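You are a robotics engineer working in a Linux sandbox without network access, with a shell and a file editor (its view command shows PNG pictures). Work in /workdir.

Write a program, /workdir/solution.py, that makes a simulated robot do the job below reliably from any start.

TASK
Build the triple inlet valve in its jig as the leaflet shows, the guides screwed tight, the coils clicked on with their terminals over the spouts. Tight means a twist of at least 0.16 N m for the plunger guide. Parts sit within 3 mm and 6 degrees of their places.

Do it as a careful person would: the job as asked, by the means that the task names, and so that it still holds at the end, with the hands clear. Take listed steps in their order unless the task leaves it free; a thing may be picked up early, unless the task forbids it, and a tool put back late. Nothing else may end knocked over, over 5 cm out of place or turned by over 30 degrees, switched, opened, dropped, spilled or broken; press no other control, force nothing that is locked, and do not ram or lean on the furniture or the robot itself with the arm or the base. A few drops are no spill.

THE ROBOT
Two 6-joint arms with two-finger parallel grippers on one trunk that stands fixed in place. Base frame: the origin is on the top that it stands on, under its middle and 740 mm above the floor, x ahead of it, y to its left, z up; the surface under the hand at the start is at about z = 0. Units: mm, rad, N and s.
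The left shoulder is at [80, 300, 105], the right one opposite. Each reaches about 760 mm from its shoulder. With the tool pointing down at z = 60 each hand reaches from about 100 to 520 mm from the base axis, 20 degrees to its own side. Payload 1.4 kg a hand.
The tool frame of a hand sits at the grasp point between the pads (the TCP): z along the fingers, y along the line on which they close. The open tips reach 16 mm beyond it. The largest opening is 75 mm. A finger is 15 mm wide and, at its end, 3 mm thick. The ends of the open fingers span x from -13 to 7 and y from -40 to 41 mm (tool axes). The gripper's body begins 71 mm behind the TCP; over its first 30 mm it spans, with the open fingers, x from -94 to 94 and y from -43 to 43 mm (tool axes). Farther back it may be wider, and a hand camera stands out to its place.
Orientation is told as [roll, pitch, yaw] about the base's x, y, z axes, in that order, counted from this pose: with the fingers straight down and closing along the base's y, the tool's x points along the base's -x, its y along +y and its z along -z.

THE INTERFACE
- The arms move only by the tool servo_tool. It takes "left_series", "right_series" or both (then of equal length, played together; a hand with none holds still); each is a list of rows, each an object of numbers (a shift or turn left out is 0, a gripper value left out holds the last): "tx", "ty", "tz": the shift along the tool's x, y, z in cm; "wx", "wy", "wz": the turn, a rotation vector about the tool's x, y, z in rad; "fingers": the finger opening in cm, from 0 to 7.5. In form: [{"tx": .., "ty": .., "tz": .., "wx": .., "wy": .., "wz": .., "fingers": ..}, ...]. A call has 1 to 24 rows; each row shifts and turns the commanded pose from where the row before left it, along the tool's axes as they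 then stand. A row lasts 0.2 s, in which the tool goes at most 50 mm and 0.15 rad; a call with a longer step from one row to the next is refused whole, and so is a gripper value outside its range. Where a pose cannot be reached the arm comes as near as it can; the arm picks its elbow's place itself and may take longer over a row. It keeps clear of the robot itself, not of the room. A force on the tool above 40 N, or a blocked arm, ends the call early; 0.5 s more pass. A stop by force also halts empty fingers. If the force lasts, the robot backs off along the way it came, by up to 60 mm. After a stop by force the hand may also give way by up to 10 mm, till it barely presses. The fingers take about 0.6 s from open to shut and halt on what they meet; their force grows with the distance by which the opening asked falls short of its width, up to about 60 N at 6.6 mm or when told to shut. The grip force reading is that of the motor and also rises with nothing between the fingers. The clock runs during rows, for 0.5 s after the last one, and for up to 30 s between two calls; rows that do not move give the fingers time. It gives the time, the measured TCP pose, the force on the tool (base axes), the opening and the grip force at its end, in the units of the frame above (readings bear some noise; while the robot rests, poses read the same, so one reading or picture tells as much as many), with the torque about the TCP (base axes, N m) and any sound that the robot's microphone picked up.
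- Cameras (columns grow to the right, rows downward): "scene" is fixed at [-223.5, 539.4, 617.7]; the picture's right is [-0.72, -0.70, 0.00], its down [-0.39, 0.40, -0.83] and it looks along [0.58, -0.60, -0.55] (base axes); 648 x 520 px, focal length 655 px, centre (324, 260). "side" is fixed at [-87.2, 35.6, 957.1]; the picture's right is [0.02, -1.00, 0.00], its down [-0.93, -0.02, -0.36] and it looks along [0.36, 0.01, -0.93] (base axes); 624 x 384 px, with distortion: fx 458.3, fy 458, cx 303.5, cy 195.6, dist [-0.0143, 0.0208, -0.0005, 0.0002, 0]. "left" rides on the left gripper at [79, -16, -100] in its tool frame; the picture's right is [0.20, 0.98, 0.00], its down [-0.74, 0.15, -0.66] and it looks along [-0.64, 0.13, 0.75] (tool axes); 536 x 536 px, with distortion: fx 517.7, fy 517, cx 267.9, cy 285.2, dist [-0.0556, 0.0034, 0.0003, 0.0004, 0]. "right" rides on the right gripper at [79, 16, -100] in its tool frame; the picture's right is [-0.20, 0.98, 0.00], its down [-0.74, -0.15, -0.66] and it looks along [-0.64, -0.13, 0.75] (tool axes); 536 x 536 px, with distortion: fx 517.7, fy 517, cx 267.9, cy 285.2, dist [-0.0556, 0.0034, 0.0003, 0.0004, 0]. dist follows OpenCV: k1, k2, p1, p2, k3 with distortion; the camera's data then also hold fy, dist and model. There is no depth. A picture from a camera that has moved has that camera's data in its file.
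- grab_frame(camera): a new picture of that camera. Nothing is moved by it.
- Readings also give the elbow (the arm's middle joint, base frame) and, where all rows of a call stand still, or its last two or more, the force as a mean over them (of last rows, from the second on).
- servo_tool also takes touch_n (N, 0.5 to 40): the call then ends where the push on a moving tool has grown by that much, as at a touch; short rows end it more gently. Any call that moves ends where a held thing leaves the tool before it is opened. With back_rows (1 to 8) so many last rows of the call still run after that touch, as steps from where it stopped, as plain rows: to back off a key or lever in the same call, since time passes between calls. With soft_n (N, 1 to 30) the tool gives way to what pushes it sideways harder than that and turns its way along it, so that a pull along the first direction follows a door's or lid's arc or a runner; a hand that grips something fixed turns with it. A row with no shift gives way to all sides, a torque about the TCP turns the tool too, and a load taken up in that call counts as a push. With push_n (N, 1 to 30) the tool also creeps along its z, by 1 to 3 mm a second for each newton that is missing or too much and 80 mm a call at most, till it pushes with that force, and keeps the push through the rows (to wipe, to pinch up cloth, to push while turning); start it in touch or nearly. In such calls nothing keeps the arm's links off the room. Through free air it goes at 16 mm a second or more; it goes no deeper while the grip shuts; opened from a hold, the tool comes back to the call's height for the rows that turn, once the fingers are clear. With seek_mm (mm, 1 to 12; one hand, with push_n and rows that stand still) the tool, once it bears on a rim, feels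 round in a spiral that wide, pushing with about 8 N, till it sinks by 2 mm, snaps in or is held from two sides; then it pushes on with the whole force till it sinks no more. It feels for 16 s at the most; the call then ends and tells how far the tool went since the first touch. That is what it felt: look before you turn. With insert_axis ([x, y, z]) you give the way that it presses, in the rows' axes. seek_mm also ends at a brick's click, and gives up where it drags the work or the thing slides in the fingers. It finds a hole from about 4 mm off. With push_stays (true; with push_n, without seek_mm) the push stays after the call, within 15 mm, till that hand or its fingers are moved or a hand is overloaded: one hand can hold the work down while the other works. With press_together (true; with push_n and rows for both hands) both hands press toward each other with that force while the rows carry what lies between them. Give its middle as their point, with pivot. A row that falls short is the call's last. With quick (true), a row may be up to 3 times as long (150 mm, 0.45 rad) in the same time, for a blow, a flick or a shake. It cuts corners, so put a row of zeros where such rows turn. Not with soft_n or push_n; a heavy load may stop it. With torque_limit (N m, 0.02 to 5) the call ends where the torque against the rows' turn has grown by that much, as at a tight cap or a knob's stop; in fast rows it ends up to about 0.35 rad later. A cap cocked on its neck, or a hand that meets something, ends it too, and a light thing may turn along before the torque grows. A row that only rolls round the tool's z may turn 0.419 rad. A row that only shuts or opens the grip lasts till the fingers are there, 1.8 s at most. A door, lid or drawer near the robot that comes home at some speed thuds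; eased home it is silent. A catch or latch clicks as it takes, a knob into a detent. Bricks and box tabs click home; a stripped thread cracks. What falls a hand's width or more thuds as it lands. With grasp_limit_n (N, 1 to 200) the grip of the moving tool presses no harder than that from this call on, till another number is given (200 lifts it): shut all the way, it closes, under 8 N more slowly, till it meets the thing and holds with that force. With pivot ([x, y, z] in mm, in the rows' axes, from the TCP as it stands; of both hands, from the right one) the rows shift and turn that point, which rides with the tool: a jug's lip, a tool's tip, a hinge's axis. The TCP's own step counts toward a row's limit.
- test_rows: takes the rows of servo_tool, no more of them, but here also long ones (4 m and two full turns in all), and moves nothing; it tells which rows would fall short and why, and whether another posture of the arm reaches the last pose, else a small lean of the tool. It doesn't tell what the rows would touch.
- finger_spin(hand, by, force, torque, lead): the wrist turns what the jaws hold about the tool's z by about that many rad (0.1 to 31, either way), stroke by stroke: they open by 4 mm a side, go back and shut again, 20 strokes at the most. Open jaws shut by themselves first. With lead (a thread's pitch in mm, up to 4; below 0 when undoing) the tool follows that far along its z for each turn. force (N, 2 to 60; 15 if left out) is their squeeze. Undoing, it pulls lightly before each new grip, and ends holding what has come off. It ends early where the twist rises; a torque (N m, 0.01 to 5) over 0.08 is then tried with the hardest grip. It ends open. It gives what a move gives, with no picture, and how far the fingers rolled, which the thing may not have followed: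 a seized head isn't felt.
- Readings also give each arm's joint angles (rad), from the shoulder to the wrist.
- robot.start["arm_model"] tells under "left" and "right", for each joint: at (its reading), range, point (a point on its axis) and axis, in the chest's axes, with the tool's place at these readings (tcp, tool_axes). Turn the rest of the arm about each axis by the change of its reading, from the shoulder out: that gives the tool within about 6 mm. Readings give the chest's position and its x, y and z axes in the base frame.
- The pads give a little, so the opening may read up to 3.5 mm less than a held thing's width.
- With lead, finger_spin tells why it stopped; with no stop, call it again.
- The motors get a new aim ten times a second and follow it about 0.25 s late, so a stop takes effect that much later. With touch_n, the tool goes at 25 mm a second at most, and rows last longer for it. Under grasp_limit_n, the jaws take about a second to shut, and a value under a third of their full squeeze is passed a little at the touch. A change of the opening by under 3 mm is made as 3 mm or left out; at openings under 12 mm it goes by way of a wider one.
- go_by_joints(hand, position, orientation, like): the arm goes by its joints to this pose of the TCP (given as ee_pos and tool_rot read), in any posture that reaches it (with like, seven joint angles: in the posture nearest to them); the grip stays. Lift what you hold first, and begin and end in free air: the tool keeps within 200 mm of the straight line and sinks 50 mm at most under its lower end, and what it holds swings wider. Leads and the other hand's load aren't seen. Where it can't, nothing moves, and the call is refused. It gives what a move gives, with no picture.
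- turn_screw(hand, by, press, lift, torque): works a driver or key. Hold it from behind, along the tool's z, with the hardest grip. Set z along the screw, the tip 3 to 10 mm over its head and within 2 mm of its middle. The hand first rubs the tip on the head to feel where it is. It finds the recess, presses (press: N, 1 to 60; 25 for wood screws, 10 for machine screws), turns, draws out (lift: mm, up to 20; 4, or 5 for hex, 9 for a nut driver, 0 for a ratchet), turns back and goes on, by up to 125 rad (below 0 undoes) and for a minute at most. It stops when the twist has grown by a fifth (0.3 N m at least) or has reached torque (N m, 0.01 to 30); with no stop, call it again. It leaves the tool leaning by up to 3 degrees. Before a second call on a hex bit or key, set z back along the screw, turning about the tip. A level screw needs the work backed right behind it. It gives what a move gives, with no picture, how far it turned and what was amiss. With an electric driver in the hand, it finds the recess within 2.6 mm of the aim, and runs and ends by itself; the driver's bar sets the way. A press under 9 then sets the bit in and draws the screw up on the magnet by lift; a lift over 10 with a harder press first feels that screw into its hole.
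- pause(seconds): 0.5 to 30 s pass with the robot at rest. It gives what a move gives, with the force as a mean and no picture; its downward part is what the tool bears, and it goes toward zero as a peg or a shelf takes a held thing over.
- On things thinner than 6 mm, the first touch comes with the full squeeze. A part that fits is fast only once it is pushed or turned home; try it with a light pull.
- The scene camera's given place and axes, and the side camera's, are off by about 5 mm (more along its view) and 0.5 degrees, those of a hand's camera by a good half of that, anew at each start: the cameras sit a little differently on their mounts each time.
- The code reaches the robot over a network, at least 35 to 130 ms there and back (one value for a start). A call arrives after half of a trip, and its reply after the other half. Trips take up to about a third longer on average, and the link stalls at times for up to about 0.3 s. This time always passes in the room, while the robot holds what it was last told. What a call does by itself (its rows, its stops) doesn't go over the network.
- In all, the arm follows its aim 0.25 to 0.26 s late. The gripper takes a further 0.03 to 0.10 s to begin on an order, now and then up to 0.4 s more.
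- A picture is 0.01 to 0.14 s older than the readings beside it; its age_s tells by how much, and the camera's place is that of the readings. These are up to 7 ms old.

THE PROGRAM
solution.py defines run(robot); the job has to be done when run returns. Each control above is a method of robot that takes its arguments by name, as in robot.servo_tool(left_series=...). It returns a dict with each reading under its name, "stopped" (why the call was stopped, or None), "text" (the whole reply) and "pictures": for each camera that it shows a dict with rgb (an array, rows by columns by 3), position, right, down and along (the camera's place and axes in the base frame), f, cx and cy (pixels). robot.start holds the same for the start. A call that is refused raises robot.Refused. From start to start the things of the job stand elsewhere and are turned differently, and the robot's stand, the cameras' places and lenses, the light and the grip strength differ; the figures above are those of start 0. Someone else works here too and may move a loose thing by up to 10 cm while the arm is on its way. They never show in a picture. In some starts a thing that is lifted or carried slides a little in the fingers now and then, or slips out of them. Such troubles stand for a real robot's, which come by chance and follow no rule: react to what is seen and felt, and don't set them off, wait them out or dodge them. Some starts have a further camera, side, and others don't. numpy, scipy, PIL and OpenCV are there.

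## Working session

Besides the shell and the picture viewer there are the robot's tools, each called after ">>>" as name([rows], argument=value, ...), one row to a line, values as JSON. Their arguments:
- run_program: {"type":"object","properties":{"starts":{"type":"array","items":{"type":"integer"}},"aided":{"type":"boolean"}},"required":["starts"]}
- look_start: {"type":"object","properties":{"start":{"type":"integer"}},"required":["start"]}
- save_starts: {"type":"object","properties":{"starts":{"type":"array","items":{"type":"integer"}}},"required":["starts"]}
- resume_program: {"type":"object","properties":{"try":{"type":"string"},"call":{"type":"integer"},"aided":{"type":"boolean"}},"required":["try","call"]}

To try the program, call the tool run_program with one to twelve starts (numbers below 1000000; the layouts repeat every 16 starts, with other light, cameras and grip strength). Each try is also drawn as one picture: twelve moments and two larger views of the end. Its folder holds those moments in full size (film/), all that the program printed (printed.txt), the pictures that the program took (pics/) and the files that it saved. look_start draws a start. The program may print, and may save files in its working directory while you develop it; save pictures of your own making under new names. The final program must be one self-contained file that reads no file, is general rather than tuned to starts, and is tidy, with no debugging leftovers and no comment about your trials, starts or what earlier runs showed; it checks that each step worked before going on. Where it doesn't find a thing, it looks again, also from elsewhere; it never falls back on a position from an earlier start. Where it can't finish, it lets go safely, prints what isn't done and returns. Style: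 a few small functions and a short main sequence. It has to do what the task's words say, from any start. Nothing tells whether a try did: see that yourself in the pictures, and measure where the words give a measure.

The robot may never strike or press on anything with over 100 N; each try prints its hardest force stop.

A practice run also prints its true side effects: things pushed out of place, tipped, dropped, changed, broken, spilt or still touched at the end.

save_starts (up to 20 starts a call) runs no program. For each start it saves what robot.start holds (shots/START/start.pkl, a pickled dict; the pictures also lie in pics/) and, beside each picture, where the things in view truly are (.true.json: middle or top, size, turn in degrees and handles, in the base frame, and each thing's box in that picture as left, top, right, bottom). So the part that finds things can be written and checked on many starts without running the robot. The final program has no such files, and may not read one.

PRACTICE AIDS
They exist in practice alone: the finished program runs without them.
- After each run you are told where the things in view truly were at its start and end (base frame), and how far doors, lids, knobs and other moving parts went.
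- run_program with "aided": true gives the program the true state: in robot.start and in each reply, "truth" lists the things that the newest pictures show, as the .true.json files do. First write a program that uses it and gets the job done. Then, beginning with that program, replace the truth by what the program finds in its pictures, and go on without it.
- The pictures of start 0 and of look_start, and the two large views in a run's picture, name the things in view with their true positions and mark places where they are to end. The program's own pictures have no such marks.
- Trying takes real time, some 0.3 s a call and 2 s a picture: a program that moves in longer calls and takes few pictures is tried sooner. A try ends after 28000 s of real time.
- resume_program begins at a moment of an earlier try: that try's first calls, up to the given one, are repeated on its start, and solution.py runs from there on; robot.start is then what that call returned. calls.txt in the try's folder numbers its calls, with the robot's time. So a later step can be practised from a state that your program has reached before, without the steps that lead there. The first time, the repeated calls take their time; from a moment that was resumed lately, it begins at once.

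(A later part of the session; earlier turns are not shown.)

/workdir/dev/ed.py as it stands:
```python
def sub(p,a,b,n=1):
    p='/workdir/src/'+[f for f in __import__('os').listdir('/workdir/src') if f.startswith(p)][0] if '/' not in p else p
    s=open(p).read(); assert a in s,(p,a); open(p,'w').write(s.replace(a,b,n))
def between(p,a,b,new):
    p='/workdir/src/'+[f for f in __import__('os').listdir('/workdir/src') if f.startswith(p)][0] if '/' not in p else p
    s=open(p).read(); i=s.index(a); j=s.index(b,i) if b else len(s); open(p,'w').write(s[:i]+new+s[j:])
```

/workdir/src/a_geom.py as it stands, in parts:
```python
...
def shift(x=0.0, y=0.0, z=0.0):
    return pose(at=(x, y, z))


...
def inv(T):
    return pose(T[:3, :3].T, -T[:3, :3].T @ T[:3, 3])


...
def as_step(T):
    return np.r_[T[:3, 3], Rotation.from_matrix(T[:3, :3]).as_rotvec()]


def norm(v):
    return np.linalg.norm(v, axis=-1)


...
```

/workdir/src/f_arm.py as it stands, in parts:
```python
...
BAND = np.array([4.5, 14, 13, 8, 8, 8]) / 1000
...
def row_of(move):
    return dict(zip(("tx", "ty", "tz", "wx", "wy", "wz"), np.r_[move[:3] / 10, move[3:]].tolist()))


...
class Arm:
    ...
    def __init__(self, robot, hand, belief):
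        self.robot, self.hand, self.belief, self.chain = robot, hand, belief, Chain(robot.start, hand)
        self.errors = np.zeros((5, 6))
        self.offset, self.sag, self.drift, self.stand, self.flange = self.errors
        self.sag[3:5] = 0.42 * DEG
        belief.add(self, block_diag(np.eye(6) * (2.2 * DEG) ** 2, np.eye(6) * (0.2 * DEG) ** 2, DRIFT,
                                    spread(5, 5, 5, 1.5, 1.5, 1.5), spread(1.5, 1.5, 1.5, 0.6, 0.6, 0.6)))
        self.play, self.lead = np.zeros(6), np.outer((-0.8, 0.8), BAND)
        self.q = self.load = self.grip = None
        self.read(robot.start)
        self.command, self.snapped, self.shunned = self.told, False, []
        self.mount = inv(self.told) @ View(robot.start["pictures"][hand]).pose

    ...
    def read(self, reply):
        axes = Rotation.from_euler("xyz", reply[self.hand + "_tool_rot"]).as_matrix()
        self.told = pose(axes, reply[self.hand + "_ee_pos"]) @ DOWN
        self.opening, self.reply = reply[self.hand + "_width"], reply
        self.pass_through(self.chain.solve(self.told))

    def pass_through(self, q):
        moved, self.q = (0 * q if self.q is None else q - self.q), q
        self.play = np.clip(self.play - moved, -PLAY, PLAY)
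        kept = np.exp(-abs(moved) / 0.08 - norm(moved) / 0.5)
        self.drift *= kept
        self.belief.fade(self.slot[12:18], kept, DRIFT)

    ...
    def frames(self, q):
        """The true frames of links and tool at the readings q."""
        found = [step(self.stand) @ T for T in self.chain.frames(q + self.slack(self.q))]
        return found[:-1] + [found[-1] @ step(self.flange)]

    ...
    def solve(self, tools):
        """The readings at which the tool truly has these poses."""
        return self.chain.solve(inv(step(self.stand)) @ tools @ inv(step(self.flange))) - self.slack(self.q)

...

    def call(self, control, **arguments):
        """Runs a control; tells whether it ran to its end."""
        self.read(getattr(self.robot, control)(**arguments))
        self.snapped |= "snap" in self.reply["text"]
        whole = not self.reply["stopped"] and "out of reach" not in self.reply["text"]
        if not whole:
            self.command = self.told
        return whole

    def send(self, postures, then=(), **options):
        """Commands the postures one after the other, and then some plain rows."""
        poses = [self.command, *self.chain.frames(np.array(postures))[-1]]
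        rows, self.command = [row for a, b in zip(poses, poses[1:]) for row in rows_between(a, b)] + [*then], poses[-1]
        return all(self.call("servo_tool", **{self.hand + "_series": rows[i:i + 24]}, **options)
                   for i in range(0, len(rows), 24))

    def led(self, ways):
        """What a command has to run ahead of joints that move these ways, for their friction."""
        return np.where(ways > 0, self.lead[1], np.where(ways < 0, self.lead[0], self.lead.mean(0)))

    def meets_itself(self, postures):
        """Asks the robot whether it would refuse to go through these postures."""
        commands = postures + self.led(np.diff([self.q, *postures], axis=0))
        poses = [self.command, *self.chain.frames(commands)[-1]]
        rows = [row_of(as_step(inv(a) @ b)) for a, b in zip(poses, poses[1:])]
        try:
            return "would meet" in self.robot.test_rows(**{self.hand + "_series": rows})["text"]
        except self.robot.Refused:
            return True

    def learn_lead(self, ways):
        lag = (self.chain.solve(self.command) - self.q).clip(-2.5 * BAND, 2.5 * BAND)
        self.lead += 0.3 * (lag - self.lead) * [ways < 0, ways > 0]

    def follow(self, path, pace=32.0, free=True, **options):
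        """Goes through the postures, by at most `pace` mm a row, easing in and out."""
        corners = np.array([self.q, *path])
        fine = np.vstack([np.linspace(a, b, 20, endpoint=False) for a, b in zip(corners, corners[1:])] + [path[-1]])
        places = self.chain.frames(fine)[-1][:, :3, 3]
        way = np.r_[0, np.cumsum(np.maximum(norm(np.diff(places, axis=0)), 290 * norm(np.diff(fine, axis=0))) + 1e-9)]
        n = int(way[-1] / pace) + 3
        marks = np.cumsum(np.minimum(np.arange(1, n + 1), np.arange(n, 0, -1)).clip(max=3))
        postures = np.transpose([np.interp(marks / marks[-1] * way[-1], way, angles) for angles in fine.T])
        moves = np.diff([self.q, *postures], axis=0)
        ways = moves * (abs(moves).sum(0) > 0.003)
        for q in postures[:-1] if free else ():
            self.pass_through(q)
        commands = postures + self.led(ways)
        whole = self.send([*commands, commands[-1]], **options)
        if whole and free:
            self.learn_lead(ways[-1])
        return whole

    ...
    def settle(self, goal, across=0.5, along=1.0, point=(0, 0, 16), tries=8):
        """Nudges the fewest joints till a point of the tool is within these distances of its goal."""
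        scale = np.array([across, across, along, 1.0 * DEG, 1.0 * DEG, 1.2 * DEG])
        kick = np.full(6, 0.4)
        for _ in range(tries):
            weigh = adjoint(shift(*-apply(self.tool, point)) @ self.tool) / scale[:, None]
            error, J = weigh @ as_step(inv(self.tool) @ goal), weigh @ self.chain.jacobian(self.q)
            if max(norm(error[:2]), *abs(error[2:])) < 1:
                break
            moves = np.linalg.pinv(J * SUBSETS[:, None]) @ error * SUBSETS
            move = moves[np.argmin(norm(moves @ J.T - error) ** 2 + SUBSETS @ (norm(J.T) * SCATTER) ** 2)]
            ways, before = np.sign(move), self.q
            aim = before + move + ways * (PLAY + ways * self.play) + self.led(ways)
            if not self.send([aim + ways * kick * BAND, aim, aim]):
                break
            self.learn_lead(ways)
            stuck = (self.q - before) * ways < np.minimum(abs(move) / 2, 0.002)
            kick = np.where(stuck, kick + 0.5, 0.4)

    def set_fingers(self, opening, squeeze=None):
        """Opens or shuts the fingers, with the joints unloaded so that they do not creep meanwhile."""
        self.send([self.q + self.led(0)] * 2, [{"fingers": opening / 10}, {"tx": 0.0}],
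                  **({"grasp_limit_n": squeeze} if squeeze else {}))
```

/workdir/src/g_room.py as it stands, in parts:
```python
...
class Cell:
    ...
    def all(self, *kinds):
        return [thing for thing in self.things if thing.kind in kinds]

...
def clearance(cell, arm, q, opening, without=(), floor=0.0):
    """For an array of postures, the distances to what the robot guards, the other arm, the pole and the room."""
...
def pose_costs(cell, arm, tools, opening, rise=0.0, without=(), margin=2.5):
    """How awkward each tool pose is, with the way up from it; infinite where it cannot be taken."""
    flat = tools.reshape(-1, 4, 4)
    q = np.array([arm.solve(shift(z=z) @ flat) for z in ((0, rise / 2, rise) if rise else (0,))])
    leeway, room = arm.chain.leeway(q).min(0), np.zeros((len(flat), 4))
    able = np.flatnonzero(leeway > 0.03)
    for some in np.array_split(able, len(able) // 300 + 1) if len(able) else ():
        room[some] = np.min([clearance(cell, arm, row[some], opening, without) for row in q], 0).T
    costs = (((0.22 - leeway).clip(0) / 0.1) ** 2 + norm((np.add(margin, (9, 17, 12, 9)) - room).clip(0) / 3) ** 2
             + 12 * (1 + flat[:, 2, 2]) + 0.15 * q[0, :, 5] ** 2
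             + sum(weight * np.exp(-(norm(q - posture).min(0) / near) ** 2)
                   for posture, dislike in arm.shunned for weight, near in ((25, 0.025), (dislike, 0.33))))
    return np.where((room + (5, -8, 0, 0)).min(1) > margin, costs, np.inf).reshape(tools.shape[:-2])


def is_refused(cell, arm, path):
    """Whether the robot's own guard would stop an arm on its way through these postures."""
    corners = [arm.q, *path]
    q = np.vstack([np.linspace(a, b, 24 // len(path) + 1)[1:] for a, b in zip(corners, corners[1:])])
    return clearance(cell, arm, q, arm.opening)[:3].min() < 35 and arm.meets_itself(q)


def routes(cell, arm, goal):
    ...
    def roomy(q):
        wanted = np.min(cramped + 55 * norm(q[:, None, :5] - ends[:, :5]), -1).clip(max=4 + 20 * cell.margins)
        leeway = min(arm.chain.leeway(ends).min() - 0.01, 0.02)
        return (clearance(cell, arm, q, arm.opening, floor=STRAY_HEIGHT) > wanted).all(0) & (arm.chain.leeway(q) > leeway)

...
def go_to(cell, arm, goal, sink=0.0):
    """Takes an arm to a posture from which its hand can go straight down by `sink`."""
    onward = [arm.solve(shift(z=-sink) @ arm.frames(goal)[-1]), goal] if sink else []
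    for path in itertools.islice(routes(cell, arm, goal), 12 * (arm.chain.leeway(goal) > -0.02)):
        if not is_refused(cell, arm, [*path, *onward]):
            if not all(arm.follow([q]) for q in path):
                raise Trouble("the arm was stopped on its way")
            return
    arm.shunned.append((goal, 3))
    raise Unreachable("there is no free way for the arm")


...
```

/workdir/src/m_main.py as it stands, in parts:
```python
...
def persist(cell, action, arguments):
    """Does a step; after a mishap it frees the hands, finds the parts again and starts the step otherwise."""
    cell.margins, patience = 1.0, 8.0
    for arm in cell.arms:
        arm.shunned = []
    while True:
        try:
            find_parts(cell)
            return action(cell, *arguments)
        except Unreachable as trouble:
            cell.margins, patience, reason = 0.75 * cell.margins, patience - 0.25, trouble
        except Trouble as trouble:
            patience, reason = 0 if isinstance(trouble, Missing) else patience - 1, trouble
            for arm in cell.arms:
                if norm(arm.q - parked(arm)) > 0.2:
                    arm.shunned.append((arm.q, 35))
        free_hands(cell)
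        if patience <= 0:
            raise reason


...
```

```bash
cd /workdir && cat src/d_parts.py src/e_chain.py; cat src/x_log.py src/x_full.py; cat dev/l8.sh dev/st.py
```

```text
# ---------------------------------------------------------------- the things of the job

PITCH = 55.0
ALONG_X = turn(Y * 90 * DEG)
ALONG_Y = turn(X * -90 * DEG)


def jig_model():
    """The plate with its label, cradles, screws and pin; the spouts are to point along -x."""
    parts = model(box((-49.6, 49.6), (-99.4, 99.4), (0, 8)), box((-48, -36), (-50, 50), (7, 8.05)))
    for s in (1, -1):
        bar = [(75.8, 8), (87.8, 8), (87.8, 20), (78.3, 20), (75.8, 17.4)]
        parts += model(Block([(x, s * y, z) for x in (-28.8, 28.8) for y, z in bar]))
        for t in (1, -1):
            cheek = [(16.8, 8), (28.8, 8), (28.8, 20), (19.3, 20), (16.8, 17.4)]
            parts += model(Block([(t * x, s * y, z) for y in (66.8, 75.8) for x, z in cheek]))
            parts += placed(shift(t * 41, s * 91), model(rod(4.05, 7, 8.2, [2])))
    return parts + placed(shift(-24, -27.5), model(rod(4.95, 8, 19.7)))


def rack_model():
    parts = model(box((-62.4, 62.4), (-17.8, 17.8), (0, 15.8)))
    return parts + [(rod(4, 15, 15.85, [2]), shift(x)) for x in (-40, 0, 40)]


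def body_model():
    cup = model(Lathe([(0, 10.5), (14.9, 10.5), (14.9, 24.8), (14.4, 24.9), (14.4, 32.5), (13.2, 33), (11.86, 33),
                       (11.86, 26), (0, 26)], [2, 6]))
    spout = model(Lathe([(0, 14), (5.35, 14), (5.35, 31.5), (6.2, 31.5), (4.85, 39.1), (0, 39.1)], [3, 4]))
    parts = model(box((-15.8, 15.8), (-75, 75), (0, 10.5)))
    for y in (-PITCH, 0, PITCH):
        parts += placed(shift(0, y), cup) + placed(shift(0, y, 7) @ inv(ALONG_X), spout)
    parts += placed(shift(0, 27.5, 13.3) @ ALONG_X, model(rod(12.5, 9.5, 35.7, [2]), rod(9, 35, 35.8, [2])))
    return parts + placed(shift(0, 0, 13.2) @ ALONG_Y, model(rod(9, -PITCH, PITCH, [])))


def diaphragm_model():
    return model(Lathe([(0, 1.6), (11.1, 1.6), (11.1, 3.3), (9.1, 3.3), (9.1, 4.45), (6, 4.45), (6, 18.8), (4.75, 19.2),
                        (3.4, 18.3), (3.4, 10), (0, 10)], [1, 2, 4, 5, 6, 7]))


def plunger_model():
    """The lower end has a black band."""
    return model(Lathe([(0, 0), (2.3, 0), (3.15, 0.9), (3.15, 4.1), (3.15, 29.1), (2.3, 30.1), (0, 30.1)], [2, 3, 4, 5]))


def guide_model():
    return model(Lathe([(0, 25), (7.5, 25), (7.5, 9.1), (16, 9.1), (16, 0), (17.9, 0), (18.5, 13.7), (10.25, 13.7),
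                        (10.25, 24.1), (6, 24.1), (6, 49.4), (4.4, 51.1), (0, 51.1)], [2, 4, 5, 6, 7, 8, 10, 11]))


def coil_model():
    """The terminals point along -x."""
    parts = model(*(box((-12.4, 12.4), (-14.4, 14.4), zs) for zs in ((0, 0.6), (23.1, 23.6))),
                  rod(6.4, 23, 23.65, [2]), rod(13.1, 0.6, 23.1, [1]), box((-18.9, -10), (-7.8, 7.8), (9.3, 20.4)))
    for s in (1, -1):
        parts += model(box((-8.45, 8.45), (s * 13.4, s * 14.4), (0.6, 23.1)),
                       box((-27.1, -18.9), (s * 3.6, s * 4.4), (11.8, 17.5)))
    return parts


def leaflet_model():
    return model(Block([(x, y, z) for y in (-210, 210) for x, z in ((-96, 0), (96, 0), (0, 265))]))


FINGER = [(7.3, 0, 16), (7.3, 2.85, 16), (-4.65, 0, 16), (-4.65, 2.85, 16),
          (7.55, 0.8, -10.9), (7.55, 7.4, -10.9), (-28.3, 0.8, -10.9), (-28.3, 3, -10.9),
          (8, 3, -48), (7.9, 22.4, -48), (-58.8, 2.85, -48), (-58.8, 10, -48),
          (8, 3, -68), (8, 30, -68), (-94, 3, -68), (-94, 12, -68)]
FINGERS = {side: model(*(Block(np.array(FINGER[i:i + 8]) * (1, side, 1), lines) for i, lines in
                         ((0, [(0, 1), (0, 2), (1, 5), (2, 6)]), (4, [(1, 5), (2, 6)]), (8, [])))) for side in (1, -1)}


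def fingers_model(opening):
    return [part for side in (1, -1) for part in placed(shift(0, side * opening / 2), FINGERS[side])]


Grip = collections.namedtuple("Grip", "width squeeze holds bother margin")


def grips(width, squeeze, tips, middle, yaws, leans, bother=0.0):
    """Tool poses that hold the point `middle` of a part, with the lowest fingertip at the height `tips`."""
    holds = []
    for yaw, lean in itertools.product(np.radians(yaws), np.radians(leans)):
        beyond = (middle[2] - tips - 6 * abs(np.sin(lean))) / np.cos(lean)
        holds.append(shift(*middle) @ turn(Z * yaw) @ DOWN @ turn(Y * lean) @ shift(-0.5, 0, beyond - 16))
    return Grip(width, squeeze, np.array(holds), bother, min(2.5, tips - 2))


def planes_round(corners):
    return np.unique(ConvexHull(corners).equations.round(3), axis=0)


def outside(planes, points):
    return (points @ planes[:, :3].T + planes[:, 3]).max(-1)


class Kind:
    """What is known of a sort of thing: its shape, and the grips that suit it, the usual one first."""

    def __init__(self, name, parts, *grips, is_round=False):
        self.name, self.parts, self.grips, self.is_round = name, parts, grips, is_round
        self.holds = [(grip, hold) for grip in grips for hold in grip.holds]
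        self.upright, self.lie, self.rests = self, np.eye(4), [self]
        self.spins = turns(Z, np.radians(np.arange(0, 360, 15 if is_round else 360)))
        pieces = [apply(at, solid.corners) for solid, at in parts]
        corners = np.vstack(pieces)
        self.corners, self.planes = corners[ConvexHull(corners).vertices], planes_round(corners)
        self.skin = np.vstack([self.corners, *(along_line(a, b, 20)[0] for a, b in
                                               itertools.combinations(pieces[0], 2) if norm(a - b) > 100)])
        self.pieces = [planes_round(piece) for piece in pieces]
        self.middle = (corners.min(0) + corners.max(0)) / 2
        self.size, self.height = norm(corners - self.middle).max(), corners[:, 2].max()

    def lying(self, tilt, along, height, *grips, spin=0):
        """Adds a way of lying: tipped toward x, with the point `along` its axis at this height over the origin."""
        lie = shift(z=height) @ turn(Y * tilt * DEG) @ turn(Z * spin * DEG) @ shift(z=-along)
        kind = Kind(self.name, placed(lie, self.parts), *grips)
        kind.upright, kind.lie = self, lie
        self.rests.append(kind)
        return kind


LEANS = (0, 10, -10, 20, -20, 30, -30, 40, -40)
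JIG = Kind("jig", jig_model())
RACK = Kind("rack", rack_model())
LEAFLET = Kind("leaflet", leaflet_model())
BODY = Kind("valve body", body_model(), grips(29, 35, 24.5, 30 * Z, range(0, 360, 30), LEANS))
DIAPHRAGM = Kind("diaphragm", diaphragm_model(), grips(12, 3, 10.5, 15.5 * Z, [0], (*LEANS, 45, -45)),
                 grips(12, 3, 8, (4, 0, 13), [0], (30, 36, 42), 3), is_round=True)
PLUNGER = Kind("plunger", plunger_model(), grips(6, 20, 17, 24 * Z, [0], LEANS), is_round=True)
GUIDE = Kind("plunger guide", guide_model(), grips(20.5, 35, 16.5, 21.5 * Z, [0], LEANS), is_round=True)
COIL = Kind("coil", coil_model(), grips(28.8, 55, 8, 16 * Z, (0, 180), (*LEANS, 25, -25)),
            grips(40, 10, 9, (-7, 0, 15), (90, 270), LEANS, 8))
STEEP = (*LEANS, 35, -35, 44, -44)
LYING_GUIDE = GUIDE.lying(109, 7, 20, grips(37, 25, 12, 20 * Z, (0, 180), STEEP),
                          grips(12, 25, 5, (30, 0, 10), [0], (0, 10, 20, 30, 40), 8))
LYING_PLUNGER = PLUNGER.lying(90, 16, 3.15, grips(6, 20, 0.4, 3.15 * Z, (0, 180), (*STEEP, 48, -48)))
DIAPHRAGM.lying(108, 11, 8.1, grips(12, 3, 3, 8.1 * Z, (0, 180), STEEP))
COIL.lying(90, 12, 13.1, grips(28.8, 40, 5, 13 * Z, (0, 180), STEEP))
COIL.lying(90, 12, 14.4, grips(40, 10, 6, (0, -7, 14.4), (0, 180), STEEP), spin=90)
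COIL.lying(90, 12, 14.4, grips(40, 10, 6, (0, 7, 14.4), (0, 180), STEEP), spin=-90)

# ---------------------------------------------------------------- arm geometry

class Chain:
    """An arm's links. Angles: swing, shoulder, elbow and wrist pitch (downward), wrist tilt, roll."""
    AXES = np.array([Z, Y, Y, Y, Z, X])

    def __init__(self, start, hand):
        told, used = start["arm_model"][hand], [0, 1, 3, 4, 5, 6]
        chest = pose(np.transpose(start["chest axes"]), start["chest position"])
        points, axes = apply(chest, told["point"])[used], np.array(told["axis"])[used] @ chest[:3, :3].T
        tool = chest @ pose(Rotation.from_matrix(np.transpose(told["tool_axes"])).as_matrix(), told["tcp"])
        wrist = points[5] + axes[5] * (axes[5] @ (points[4] - points[5]))
        self.base = np.r_[points[0, :2], points[1, 2]]
        self.lengths = np.r_[0, norm(np.diff([self.base, *points[1:4], wrist], axis=0)), 0]
        self.tool = pose(np.c_[-Z, Y, X]) @ shift(*-apply(inv(tool), wrist))
        q = self.solve(tool)
        senses = np.sign(np.sum(self.joints(q)[1] * axes, 1))[:, None]
        self.low, self.high = np.sort(q[:, None] + senses * (told["range"] - np.c_[told["at"]])[used]).T

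    def frames(self, q):
        """The frames of the six links and of the tool, for an array of postures."""
        found = [shift(*self.base)]
        for length, axis, angles in zip(self.lengths, self.AXES, np.moveaxis(q, -1, 0)):
            found.append(found[-1] @ shift(length) @ turns(axis, angles))
        return found[1:] + [found[-1] @ self.tool]

    def joints(self, q):
        """A point on each joint's axis, and its direction."""
        links = np.array(self.frames(q)[:6])
        return links[:, :3, 3], np.einsum("jab,jb->ja", links[:, :3, :3], self.AXES)

    def jacobian(self, q):
        """The tool's step, in its own frame, for a turn of each joint."""
        tool, (points, axes) = self.frames(q)[-1], self.joints(q)
        return np.c_[np.cross(axes, tool[:3, 3] - points) @ tool[:3, :3], axes @ tool[:3, :3]].T

    def solve(self, tools):
        """The postures that give these tool poses; an elbow angle of 0 means out of reach."""
        flange = tools @ inv(self.tool)
        x, y, z = np.moveaxis(flange[..., :3, 3] - self.base, -1, 0)
        _, offset, upper, fore, hand, _ = self.lengths
        swing = np.arctan2(y, x)
        R = turns(Z, -swing) @ flange
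        pitch = np.arctan2(-R[..., 2, 0], R[..., 0, 0])
        out, down = np.hypot(x, y) - offset - hand * np.cos(pitch), -z - hand * np.sin(pitch)
        elbow = np.arccos(np.clip((out ** 2 + down ** 2 - upper ** 2 - fore ** 2) / (2 * upper * fore), -1, 1))
        shoulder = np.arctan2(down, out) - np.arctan2(fore * np.sin(elbow), upper + fore * np.cos(elbow))
        return np.stack([swing, shoulder, elbow, pitch - shoulder - elbow, np.arcsin(R[..., 1, 0].clip(-1, 1)),
                         np.arctan2(-R[..., 1, 2], R[..., 1, 1])], -1)

    def leeway(self, q):
        """How far the postures are from the joints' limits, a straight elbow and a wrist over the base."""
        _, offset, upper, fore, hand, _ = self.lengths
        out = offset + np.cos(np.cumsum(q[..., 1:4], -1)) @ (upper, fore, hand)
        return np.min([(q - self.low).min(-1), (self.high - q).min(-1), q[..., 2] / 2 - 0.15, out / 300 - 0.25], 0)


for s in $2; do echo == $s; awk '/STEP fit_diaphragm \(55/{on=1} /STEP fit_plunger/{on=0} on' runs/$1_start$s/log.txt | sed 's/^\[[^]]*\] *//' | awk '/^pick/{printf "\n%s %s %s:",$2,$4,$5} /^test_rows/{k=$0; sub(/; short.*/,"",k); sub(/test_rows +/,"",k); sub(/: the arm would meet the /,"",k); sub(/robot.s body/,"b",k); sub(/other arm/,"o",k); printf " %s",k} /^see diaph/{printf " SEE"} /^glide/{printf " G"} /out of reach/{printf " OOR"} /^close_on/{printf " CLOSE"} /^insert/{printf " INSERT"} /^set_down/{printf " SETDOWN"}' | cut -c1-${4:-100} | head -${3:-9}; echo; done
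exec(open('/workdir/dev/lib.py').read())
def state(run,n):
    class U(pickle.Unpickler):
        def persistent_load(s,k): return None if k=='robot' else eval(k,globals())
    c=U(open(glob.glob(f'/workdir/runs/{run}*')[0]+f'/state_{n}.pkl','rb')).load()
    c.margins=1.0; return ccat: src/x_log.py: No such file or directory
cat: src/x_full.py: No such file or directory
```

```bash
cd /workdir && cat build.py; ls dev | tr '\n' ' '; cat dev/x_log.py dev/x_full.py; cat dev/t30.py
```

```text
import sys,glob,base64,zlib
mods=sorted(glob.glob('/workdir/src/[a-z]_*.py'))
s=''.join(open(f).read() for f in mods)
res='RESUME=None\n'
for t in sys.argv[1:]:
    if '@' in t:
        r,n=t.split('@'); d=glob.glob(f'/workdir/runs/{r}*')[0]
        res=f"RESUME=({base64.b64encode(zlib.compress(open(f'{d}/state_{n}.pkl','rb').read()))!r},{n})\n"
    else: s+='\n\n'+open(f'/workdir/dev/{t}.py').read()
if sys.argv[1:]: s+='\n'+res
open('/workdir/solution.py','w').write(s.rstrip('\n')+'\n')
compile(s,'solution.py','exec'); print(len(s.split('\n')),'lines')
base.py cal.pkl cal1.py cal2.py ed.py fing.py fing2.py fing3.py fingp.pkl fit2.py fitjig.py guard_p.pkl jigp.pkl joint.pkl l8.sh lib.py lm.py m.png m1.png m2.png mont.py ov.py pr.py pr2.py pr3.py pr4.py probe_f.pkl probe_rows.pkl rect.py room.py scene0.png scene1.png shapes.py sheet.py side0.png side1.png st.py steps.py stiff.py sum.sh sv.py sv2.py sv3.py sv4.py sv5.py sv6.py sv7.py t1.py t10.py t11.py t12.py t13.py t14.py t15.py t16.py t17.py t18.py t19.py t2.py t20.py t21.py t22.py t23.py t24.py t25.py t26.py t27.py t28.py t29.py t3.py t30.py t4.py t5.py t6.py t7.py t8.py t9.py ws.py x_droptest.py x_full.py x_log.py x_m2.py x_m3.py x_m4.py x_mech.py x_probe.py x_probe2.py x_probe3.py x_s1.py x_steps.py x_sync.py zoom.py import pickle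,time,os,traceback
np.set_printoptions(suppress=True,precision=2,linewidth=200)
_f=open('log.txt','w'); _t0=time.time(); _S=dict(n=0,pic=0,truth=None,clock=0,depth=0); os.makedirs('o',exist_ok=True)
def note(*a): print(f"[{_S['n']:4d} {time.time()-_t0:5.0f}s]"+' '*_S['depth'],*a,file=_f,flush=True)
def six(v): return '('+' '.join(f'{x:.1f}' for x in np.r_[v[:3],np.degrees(v[3:])])+')'
class Spy:
    def __init__(s,r): s.r=r; s.start=r.start; s.Refused=r.Refused
    def __getattr__(s,k):
        def f(**a):
            r=getattr(s.r,k)(**a); _S['n']+=1
            if r.get('truth'): _S['truth']=r['truth']
            if k=='grab_frame': _S['raw']=r['pictures'][a['camera']]
            else:
                extra=[l for l in r['text'].split('\n') if not l.startswith(('left_','right_','chest','clock','truth')) and l.strip() and 'joints allow' not in l]
                if k=='test_rows': note('   test_rows',(r['text'].split('(row')[1][:75] if '(row' in r['text'] else 'ok'))
                elif r.get('stopped') or extra: note('   >>',k,{x:y for x,y in a.items() if 'series' not in x},r.get('stopped'),' | '.join(extra)[:330])
            return r
        return f
_measure=measure
def measure(cell,arm,view,thing,*a,**k):
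    thing.fit=None; ok=_measure(cell,arm,view,thing,*a,**k)
    if not hasattr(view,'im'):
        view.im=cv2.resize(np.uint8(255*(view.rgb[:,:,::-1]/255).clip(0,1)**.7),None,fx=1.5,fy=1.5,interpolation=cv2.INTER_CUBIC); view.n=_S['n']; view.keep=[]
    if thing.fit:
        fit,score,ch,doubt,m,scr=thing.fit
        note(f"  see {thing.kind.name[:9]}{'*' if thing.holder else ''} {'ok' if ok else 'NO'} s={score:.2f} {'WIDE' if doubt else ''}",six(ch))
        for p in view.outline(thing.parts,fit,scr,gap=4)[1]: cv2.circle(view.im,tuple(np.int32((p*1.5+.25)*16)),13,(255,0,255) if ok else (0,0,255),-1,cv2.LINE_AA,4)
        view.keep.append((thing.kind.name,thing.kind.upright.rests.index(thing.kind),bool(thing.holder),fit,score,ok))
        cv2.imwrite(f'o/{view.n:04d}.jpg',view.im[::-1,::-1],[1,88])
        pickle.dump(dict(pic={**_S['raw'],'rgb':cv2.imencode('.jpg',_S['raw']['rgb'],[1,95])[1]},fits=view.keep,mount=arm.mount,opening=arm.opening,hand=arm.hand,tool=arm.tool),open(f'o/{view.n:04d}.pkl','wb'))
    else: note('  see',thing.kind.name,'out of view')
    return ok
_settle=Arm.settle
def _s(self,goal,*a,**k):
    n=_S['n']; e=lambda:six(np.r_[apply(self.tool,k.get('point',(0,0,16)))-apply(goal,k.get('point',(0,0,16))),as_step(self.tool@inv(goal))[3:]]); e0=e()
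    r=_settle(self,goal,*a,**k); note('  settle',e0,'->',e(),_S['n']-n); return r
Arm.settle=_s
_glide=Arm.glide
def _g(self,goal,*a,**k):
    r=_glide(self,goal,*a,**k); note('  glide',goal[:3,3].round(0),'err',six(np.r_[self.tool[:3,3]-goal[:3,3],as_step(self.tool@inv(goal))[3:]]),'F',self.reply[self.hand+'_force']); return r
Arm.glide=_g
_sf=Arm.set_fingers
def _sf2(self,o,*a,**k):
    p=self.tool[:3,3]; r=_sf(self,o,*a,**k); note('  fingers',o,'->',self.opening,self.reply[self.hand+'_grip_force'],'crept',self.tool[:3,3]-p); return r
Arm.set_fingers=_sf2
def _d(x):
    if isinstance(x,Thing): return f'{x.kind.name}@{x.middle.round(0)}'
    if isinstance(x,Arm): return x.hand
    if isinstance(x,(str,int,float)): return str(x)[:12]
    if isinstance(x,np.ndarray) and x.shape==(6,): return str(x)
    return ''
def traced(name):
    f=globals()[name]
    def g(*a,**k):
        note(name,*filter(None,map(_d,a))); _S['depth']+=1
        try: return f(*a,**k)
        except Trouble as e: note('!! TROUBLE in',name,':',e); raise
        finally: _S['depth']-=1
    globals()[name]=g
def truth_things(cell):
    T={}
    for t in cell.robot.start['truth']: T[(t['name'],*t['centre'])]=t
    pl=np.array([t['centre'] for t in T.values() if t['name']=='plunger']); c=pl.mean(0)
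    cell.add(JIG,shift(c[0]-10,c[1]+165),np.eye(6)*1e-10); cell.add(RACK,shift(c[0],c[1]),spread(5,5,.1,.1,.1,2))
    for t in T.values():
        P=shift(*t['centre'][:2])@turn(Z*(t['yaw']+90)*DEG); n=t['name']
        if n=='leaflet': cell.add(LEAFLET,P,ON_TABLE)
        elif n=='plunger': cell.add(PLUNGER,P@shift(z=5),spread(5,5,.3,1,1,1))
        elif n=='plunger guide': cell.add(LYING_GUIDE,P@turn(Z*-90*DEG)@shift(-17.5),ON_TABLE)
        elif n=='coil': cell.add(COIL,P@shift(7),ON_TABLE)
        elif n=='diaphragm': cell.add(DIAPHRAGM,P,ON_TABLE)
        else: cell.add(BODY,P@shift(1),ON_TABLE)
def say_truth(cell,*names):
    for cam in ('side',): cell.robot.grab_frame(camera=cam)
    j=cell.all(JIG)[0].pose[:3,3]
    note('TRUTH',[(t['name'],t['centre'],t['yaw'],t['tilt']) for t in _S['truth'] if t['name'] in names and abs(t['centre'][0]-j[0])<40 and abs(t['centre'][1]-j[1])<90])
import io,base64,zlib
_names={id(v):k for k,v in list(globals().items()) if isinstance(v,(Kind,type)) and (isinstance(v,Kind) or k in('Cell','Arm','Thing','Belief','Chain'))}
_names.update({id(g):f'{k}.grips[{i}]' for k,v in list(globals().items()) if isinstance(v,Kind) for i,g in enumerate(v.grips)})
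for k,v in list(globals().items()):
    if isinstance(v,Kind):
        for j,r in enumerate(v.rests): _names.setdefault(id(r),f'{k}.rests[{j}]'); [_names.setdefault(id(g),f'{k}.rests[{j}].grips[{i}]') for i,g in enumerate(r.grips)]
class _P(pickle.Pickler):
    def persistent_id(s,o): return 'robot' if isinstance(o,Spy) else _names.get(id(o))
def checkpoint(cell,tag):
    for t in cell.belief.owners: t.fit=t.fits=None
    for a in cell.arms: a.reply={k:v for k,v in a.reply.items() if k!='pictures'}
    try: _P(open(f'state_{_S["n"]}.pkl','wb')).dump(cell); note('CHECKPOINT',tag)
    except Exception as e: note('no checkpoint',e)
def restore(robot,text,n):
    spy=Spy(robot); _S['n']=n
    class U(pickle.Unpickler):
        def persistent_load(s,k): return spy if k=='robot' else eval(k,globals())
    return U(io.BytesIO(zlib.decompress(base64.b64decode(text)))).load()
for n in 'survey calibrate find_parts search_at'.split(): traced(n)
_id=identify
def identify(cell,arm,view,kind,place):
    n=len(cell.belief.owners); t0=time.time(); r=_id(cell,arm,view,kind,place); t=cell.belief.owners[n]; cam=arm.tool@arm.mount
    note('identify',kind.name,place.round(),r,f'{time.time()-t0:.1f}s',sorted({f'{s:.2f}@{kind.rests.index(k)}:{np.degrees(yaw_of(a)):.0f}' for s,k,a in t.fits})[::-1]); return r
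def report(cell):
    T={}
    for t in cell.robot.start['truth']: T[(t['name'],*t['centre'])]=t
    for th in cell.things:
        c=[t for t in T.values() if t['name']==th.kind.name]
        if not c: note('REPORT',th.kind.name,th.middle.round(),round(np.degrees(yaw_of(th.pose)),1)); continue
        t=min(c,key=lambda t:norm(th.middle-t['centre'])); note('REPORT',th.kind.name,th.middle.round(),(th.middle-t['centre']).round(),'' if th.kind.is_round else round((np.degrees(yaw_of(th.pose))-t['yaw']-(0 if th.kind is LYING_GUIDE else 90)+180)%360-180))

for n in 'reach_for close_on pick let_go set_down fetch stand_up insert screw_on tighten click rack_up confirm free_hands put_away comb_table'.split(): traced(n)
_off=offset_from
def offset_from(thing,seat):
    r=_off(thing,seat)
    if sys._getframe(1).f_code.co_name in('insert','confirm','screw_on'): note('   offset',(thing.world-seat)[:3,3],f'yaw {np.degrees(yaw_of(inv(seat)@thing.world)):.1f}')
    return r
import sys
_swing=swing
def swing(arm,guide,angles,*a,**k):
    r=_swing(arm,guide,angles,*a,**k); note('   swing',np.degrees(angles[[0,-1]]).round(),r,'tq',arm.reply[arm.hand+'_torque'],'F',arm.reply[arm.hand+'_force'],arm.opening); return r
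_persist=persist
def persist(cell,action,arguments):
    note('STEP',action.__name__,arguments); _S['cell']=cell; checkpoint(cell,action.__name__); r=_persist(cell,action,arguments); return r
_run=run
def run(robot):
  global Cell,survey,STEPS
  try:
    if RESUME:
        cell=restore(robot,*RESUME); Cell=lambda r:cell; survey=lambda c:None; STEPS=STEPS[getattr(cell,'stepno',0):]; _run(cell.robot)
    else: _run(Spy(robot))
  except Exception: note(traceback.format_exc()); print('CRASH')
  note('END',__import__('resource').getrusage(0).ru_maxrss//1024,'MB')
_p2=persist
def persist(cell,action,arguments):
    cell.stepno=getattr(cell,'stepno',0); r=_p2(cell,action,arguments); cell.stepno+=1; return r
_follow=Arm.follow
def _fo(self,path,*a,**k):
    q=self.q; r=_follow(self,path,*a,**k)
    if not r and 'out of reach' in self.reply['text']: note('FOLLOW failed',q,'->',np.array(path),'at',self.q,self.reply[self.hand+'_joint angles'])
    return r
Arm.follow=_fo
exec(open('/workdir/dev/st.py').read())
g=gaps_between
c=state('041_start264',172); t=min(c.all(DIAPHRAGM),key=lambda t:norm(t.middle-(5,228,10)))
for side,h,sp,op in ((0,13,12,20),(0,12,12,20),(0,7,12,20),(1,8,3,20),(1,8,4,20),(1,8,5,20)):
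    a=c.arms[side]; T=t.pose@t.kind.spins[sp]@t.kind.holds[h][1]; zs=(0,14,28,42,56,70,90); q=a.solve(np.array([shift(z=z)@T for z in zs]))
    fr=a.chain.frames(q); H=moved(fr[-1],hand_spheres(a,op)); L=link_spheres(fr); r=lambda v:np.round(v).astype(int).tolist()
    print(a.hand,h,sp,'foot',r(gaps_to_feet(c,H)),*(('own0',r(g(H,L[0])),'own1',r(g(H,L[1]))) if side==0 else ('pole',r(g(np.concatenate([H,*L[1:]],1),POLE)),'oth',r(clearance(c,a,q,op)[1]))),'lee',a.chain.leeway(q)[[0,2,4,6]])
    J=a.chain.jacobian(q[1]); tip=(a.chain.frames(q[1])[-1][:3,:3]@J[:3]); print('    lead x',(tip[0]*BAND*.8).round(1),'z',(tip[2]*BAND*.8).round(1),'down ways',np.sign(q[0]-q[2]),(q[0]-q[2]).round(3))
```

```bash
cd /workdir && cp -r src /tmp/src_ctx8 && cat > /tmp/e1.py <<'EOF'
exec(open('/workdir/dev/ed.py').read())
sub('f_','''        self.command, self.snapped, self.shunned = self.told, False, []
''','''        self.command, self.snapped, self.is_cramped, self.shunned = self.told, False, False, []
''')
between('f_','    def call(self','    def send(self','''    def call(self, rows, **options):
        """Runs some rows; tells whether they ran to their end."""
        self.read(self.robot.servo_tool(**{self.hand + "_series": rows}, **options))
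        self.snapped |= "snap" in self.reply["text"]
        stopped, fell_short = self.reply["stopped"], "out of reach" in self.reply["text"]
        if stopped or fell_short:
            self.command = self.told
        if fell_short and not stopped:
            self.hold_still()
        return not (stopped or fell_short)

    def hold_still(self):
        """Commands the pose that the arm has, so that it is known again where the next rows begin."""
        position, orientation, angles = (self.reply[self.hand + key] for key in ("_ee_pos", "_tool_rot", "_joint angles"))
        with contextlib.suppress(self.robot.Refused):
            self.read(self.robot.go_by_joints(hand=self.hand, position=position, orientation=orientation, like=angles))

''')
sub('f_','''        return all(self.call("servo_tool", **{self.hand + "_series": rows[i:i + 24]}, **options)
                   for i in range(0, len(rows), 24))
''','''        return all(self.call(rows[i:i + 24], **options) for i in range(0, len(rows), 24))
''')
between('f_','    def meets_itself(self','    def learn_lead','''    def meets_itself(self, commands):
        """Asks the robot, where the arm is cramped, whether it would refuse these commands."""
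        if not self.is_cramped:
            return False
        poses = [self.command, *self.chain.frames(np.array(commands)[::-(len(commands) // 25 + 1)][::-1])[-1]]
        rows = [row_of(as_step(inv(a) @ b)) for a, b in zip(poses, poses[1:])]
        try:
            return "would meet" in self.robot.test_rows(**{self.hand + "_series": rows})["text"]
        except self.robot.Refused:
            return True

''')
sub('f_','''        ways = moves * (abs(moves).sum(0) > 0.003)
        for q in postures[:-1] if free else ():
            self.pass_through(q)
        commands = postures + self.led(ways)
''','''        for least in (0.003, 0.02, np.inf):
            ways = moves * (abs(moves).sum(0) > least)
            commands = postures + self.led(ways)
            if not self.meets_itself(commands):
                break
        for q in postures[:-1] if free else ():
            self.pass_through(q)
''')
sub('f_','''            if not self.send([aim + ways * kick * BAND, aim, aim]):
                break
''','''            nudge = [aim + ways * kick * BAND, aim, aim]
            if self.meets_itself(nudge) or not self.send(nudge):
                break
''')
sub('f_','''        self.send([self.q + self.led(0)] * 2, [{"fingers": opening / 10}, {"tx": 0.0}],
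                  **({"grasp_limit_n": squeeze} if squeeze else {}))
''','''        rows = [{"fingers": max(opening, 0) / 10}, {"tx": 0.0}]
        options = {"grasp_limit_n": squeeze} if squeeze else {}
        if not self.send([self.q + self.led(0)] * 2, rows, **options):
            self.call(rows, **options)
''')
sub('g_','''             + sum(weight * np.exp(-(norm(q - posture).min(0) / near) ** 2)
                   for posture, dislike in arm.shunned for weight, near in ((25, 0.025), (dislike, 0.33))))
''','''             + sum(cost * np.exp(-(norm(q - posture).min(0) / near) ** 2) for posture, near, cost in arm.shunned))
''')
sub('g_','''    """Whether the robot's own guard would stop an arm on its way through these postures."""
''','''    """Whether the robot's own guard would stop an arm on this way; notes if the way is cramped."""
''')
sub('g_','''    return clearance(cell, arm, q, arm.opening)[:3].min() < 35 and arm.meets_itself(q)
''','''    arm.is_cramped = clearance(cell, arm, q, arm.opening)[:3].min() < 35
    return arm.meets_itself(q)
''')
sub('g_','clip(max=4 + 20 * cell.margins)','clip(max=8 + 16 * cell.margins)')
sub('g_','''    onward = [arm.solve(shift(z=-sink) @ arm.frames(goal)[-1]), goal] if sink else []
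''','''    bottom = arm.solve(shift(z=-sink) @ arm.frames(goal)[-1])
    onward = [bottom + arm.led(np.trunc((bottom - goal) / 0.02))] if sink else []
''')
sub('g_','''    arm.shunned.append((goal, 3))
''','''    arm.shunned += [(goal, 0.33, 3), (goal, 0.025, 25 * (1 - cell.margins))]
''')
sub('m_','arm.shunned.append((arm.q, 35))','arm.shunned.append((arm.q, 0.33, 35))')
sub('m_','0.75 * cell.margins','0.5 * cell.margins')
EOF
python3 /tmp/e1.py && grep -n "\.call(\|shunned\|margins" src/*.py
```

```text
src/f_arm.py:67:        self.command, self.snapped, self.is_cramped, self.shunned = self.told, False, False, []
src/f_arm.py:134:        return all(self.call(rows[i:i + 24], **options) for i in range(0, len(rows), 24))
src/f_arm.py:209:            self.call(rows, **options)
src/g_room.py:127:        self.floor, self.margins, self.dice = UNKNOWN_HEIGHT, 1.0, np.random.default_rng(0)
src/g_room.py:185:             + sum(cost * np.exp(-(norm(q - posture).min(0) / near) ** 2) for posture, near, cost in arm.shunned))
src/g_room.py:203:        wanted = np.min(cramped + 55 * norm(q[:, None, :5] - ends[:, :5]), -1).clip(max=8 + 16 * cell.margins)
src/g_room.py:238:    arm.shunned += [(goal, 0.33, 3), (goal, 0.025, 25 * (1 - cell.margins))]
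src/k_handle.py:4:    return grip.width + 6 + 9 * cell.margins
src/k_handle.py:42:        if not height and cell.margins < 1:
src/m_main.py:147:    cell.margins, patience = 1.0, 8.0
src/m_main.py:149:        arm.shunned = []
src/m_main.py:155:            cell.margins, patience, reason = 0.5 * cell.margins, patience - 0.25, trouble
src/m_main.py:160:                    arm.shunned.append((arm.q, 0.33, 35))
```

```bash
cd /workdir && cat > /tmp/e2.py <<'EOF'
exec(open('/workdir/dev/ed.py').read())
sub('f_','''        poses = [self.command, *self.chain.frames(np.array(commands)[::-(len(commands) // 25 + 1)][::-1])[-1]]
''','''        some = np.linspace(0, len(commands) - 1, min(len(commands), 24)).round().astype(int)
        poses = [self.command, *self.chain.frames(np.array(commands)[some])[-1]]
''')
EOF
python3 /tmp/e2.py && python3 build.py x_log x_full && cat dev/sum.sh
```

```text
2024 lines
#!/bin/bash
for d in /workdir/runs/$1*; do echo "== $(basename $d) $(grep -c STEP $d/log.txt) steps, $(tail -1 $d/log.txt | cut -c1-14) $(head -c 200 $d/printed.txt)"; awk '/STEP/{s=$0; sub(/.*STEP /,"",s)} /TROUBLE/{m=$0; sub(/.* : /,"",m); if(m!=last||$2!=ln) print substr($0,1,13),s,"::",m; last=m; ln=$2} />>/&&!/torque grew/&&!/heard: snap *$/{m=$0; sub(/.*>> /,"",m); print substr($0,1,13),s,">>",substr(m,1,170)}' $d/log.txt | head -${2:-14}; grep -A40 Traceback $d/log.txt | tail -5; done
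```

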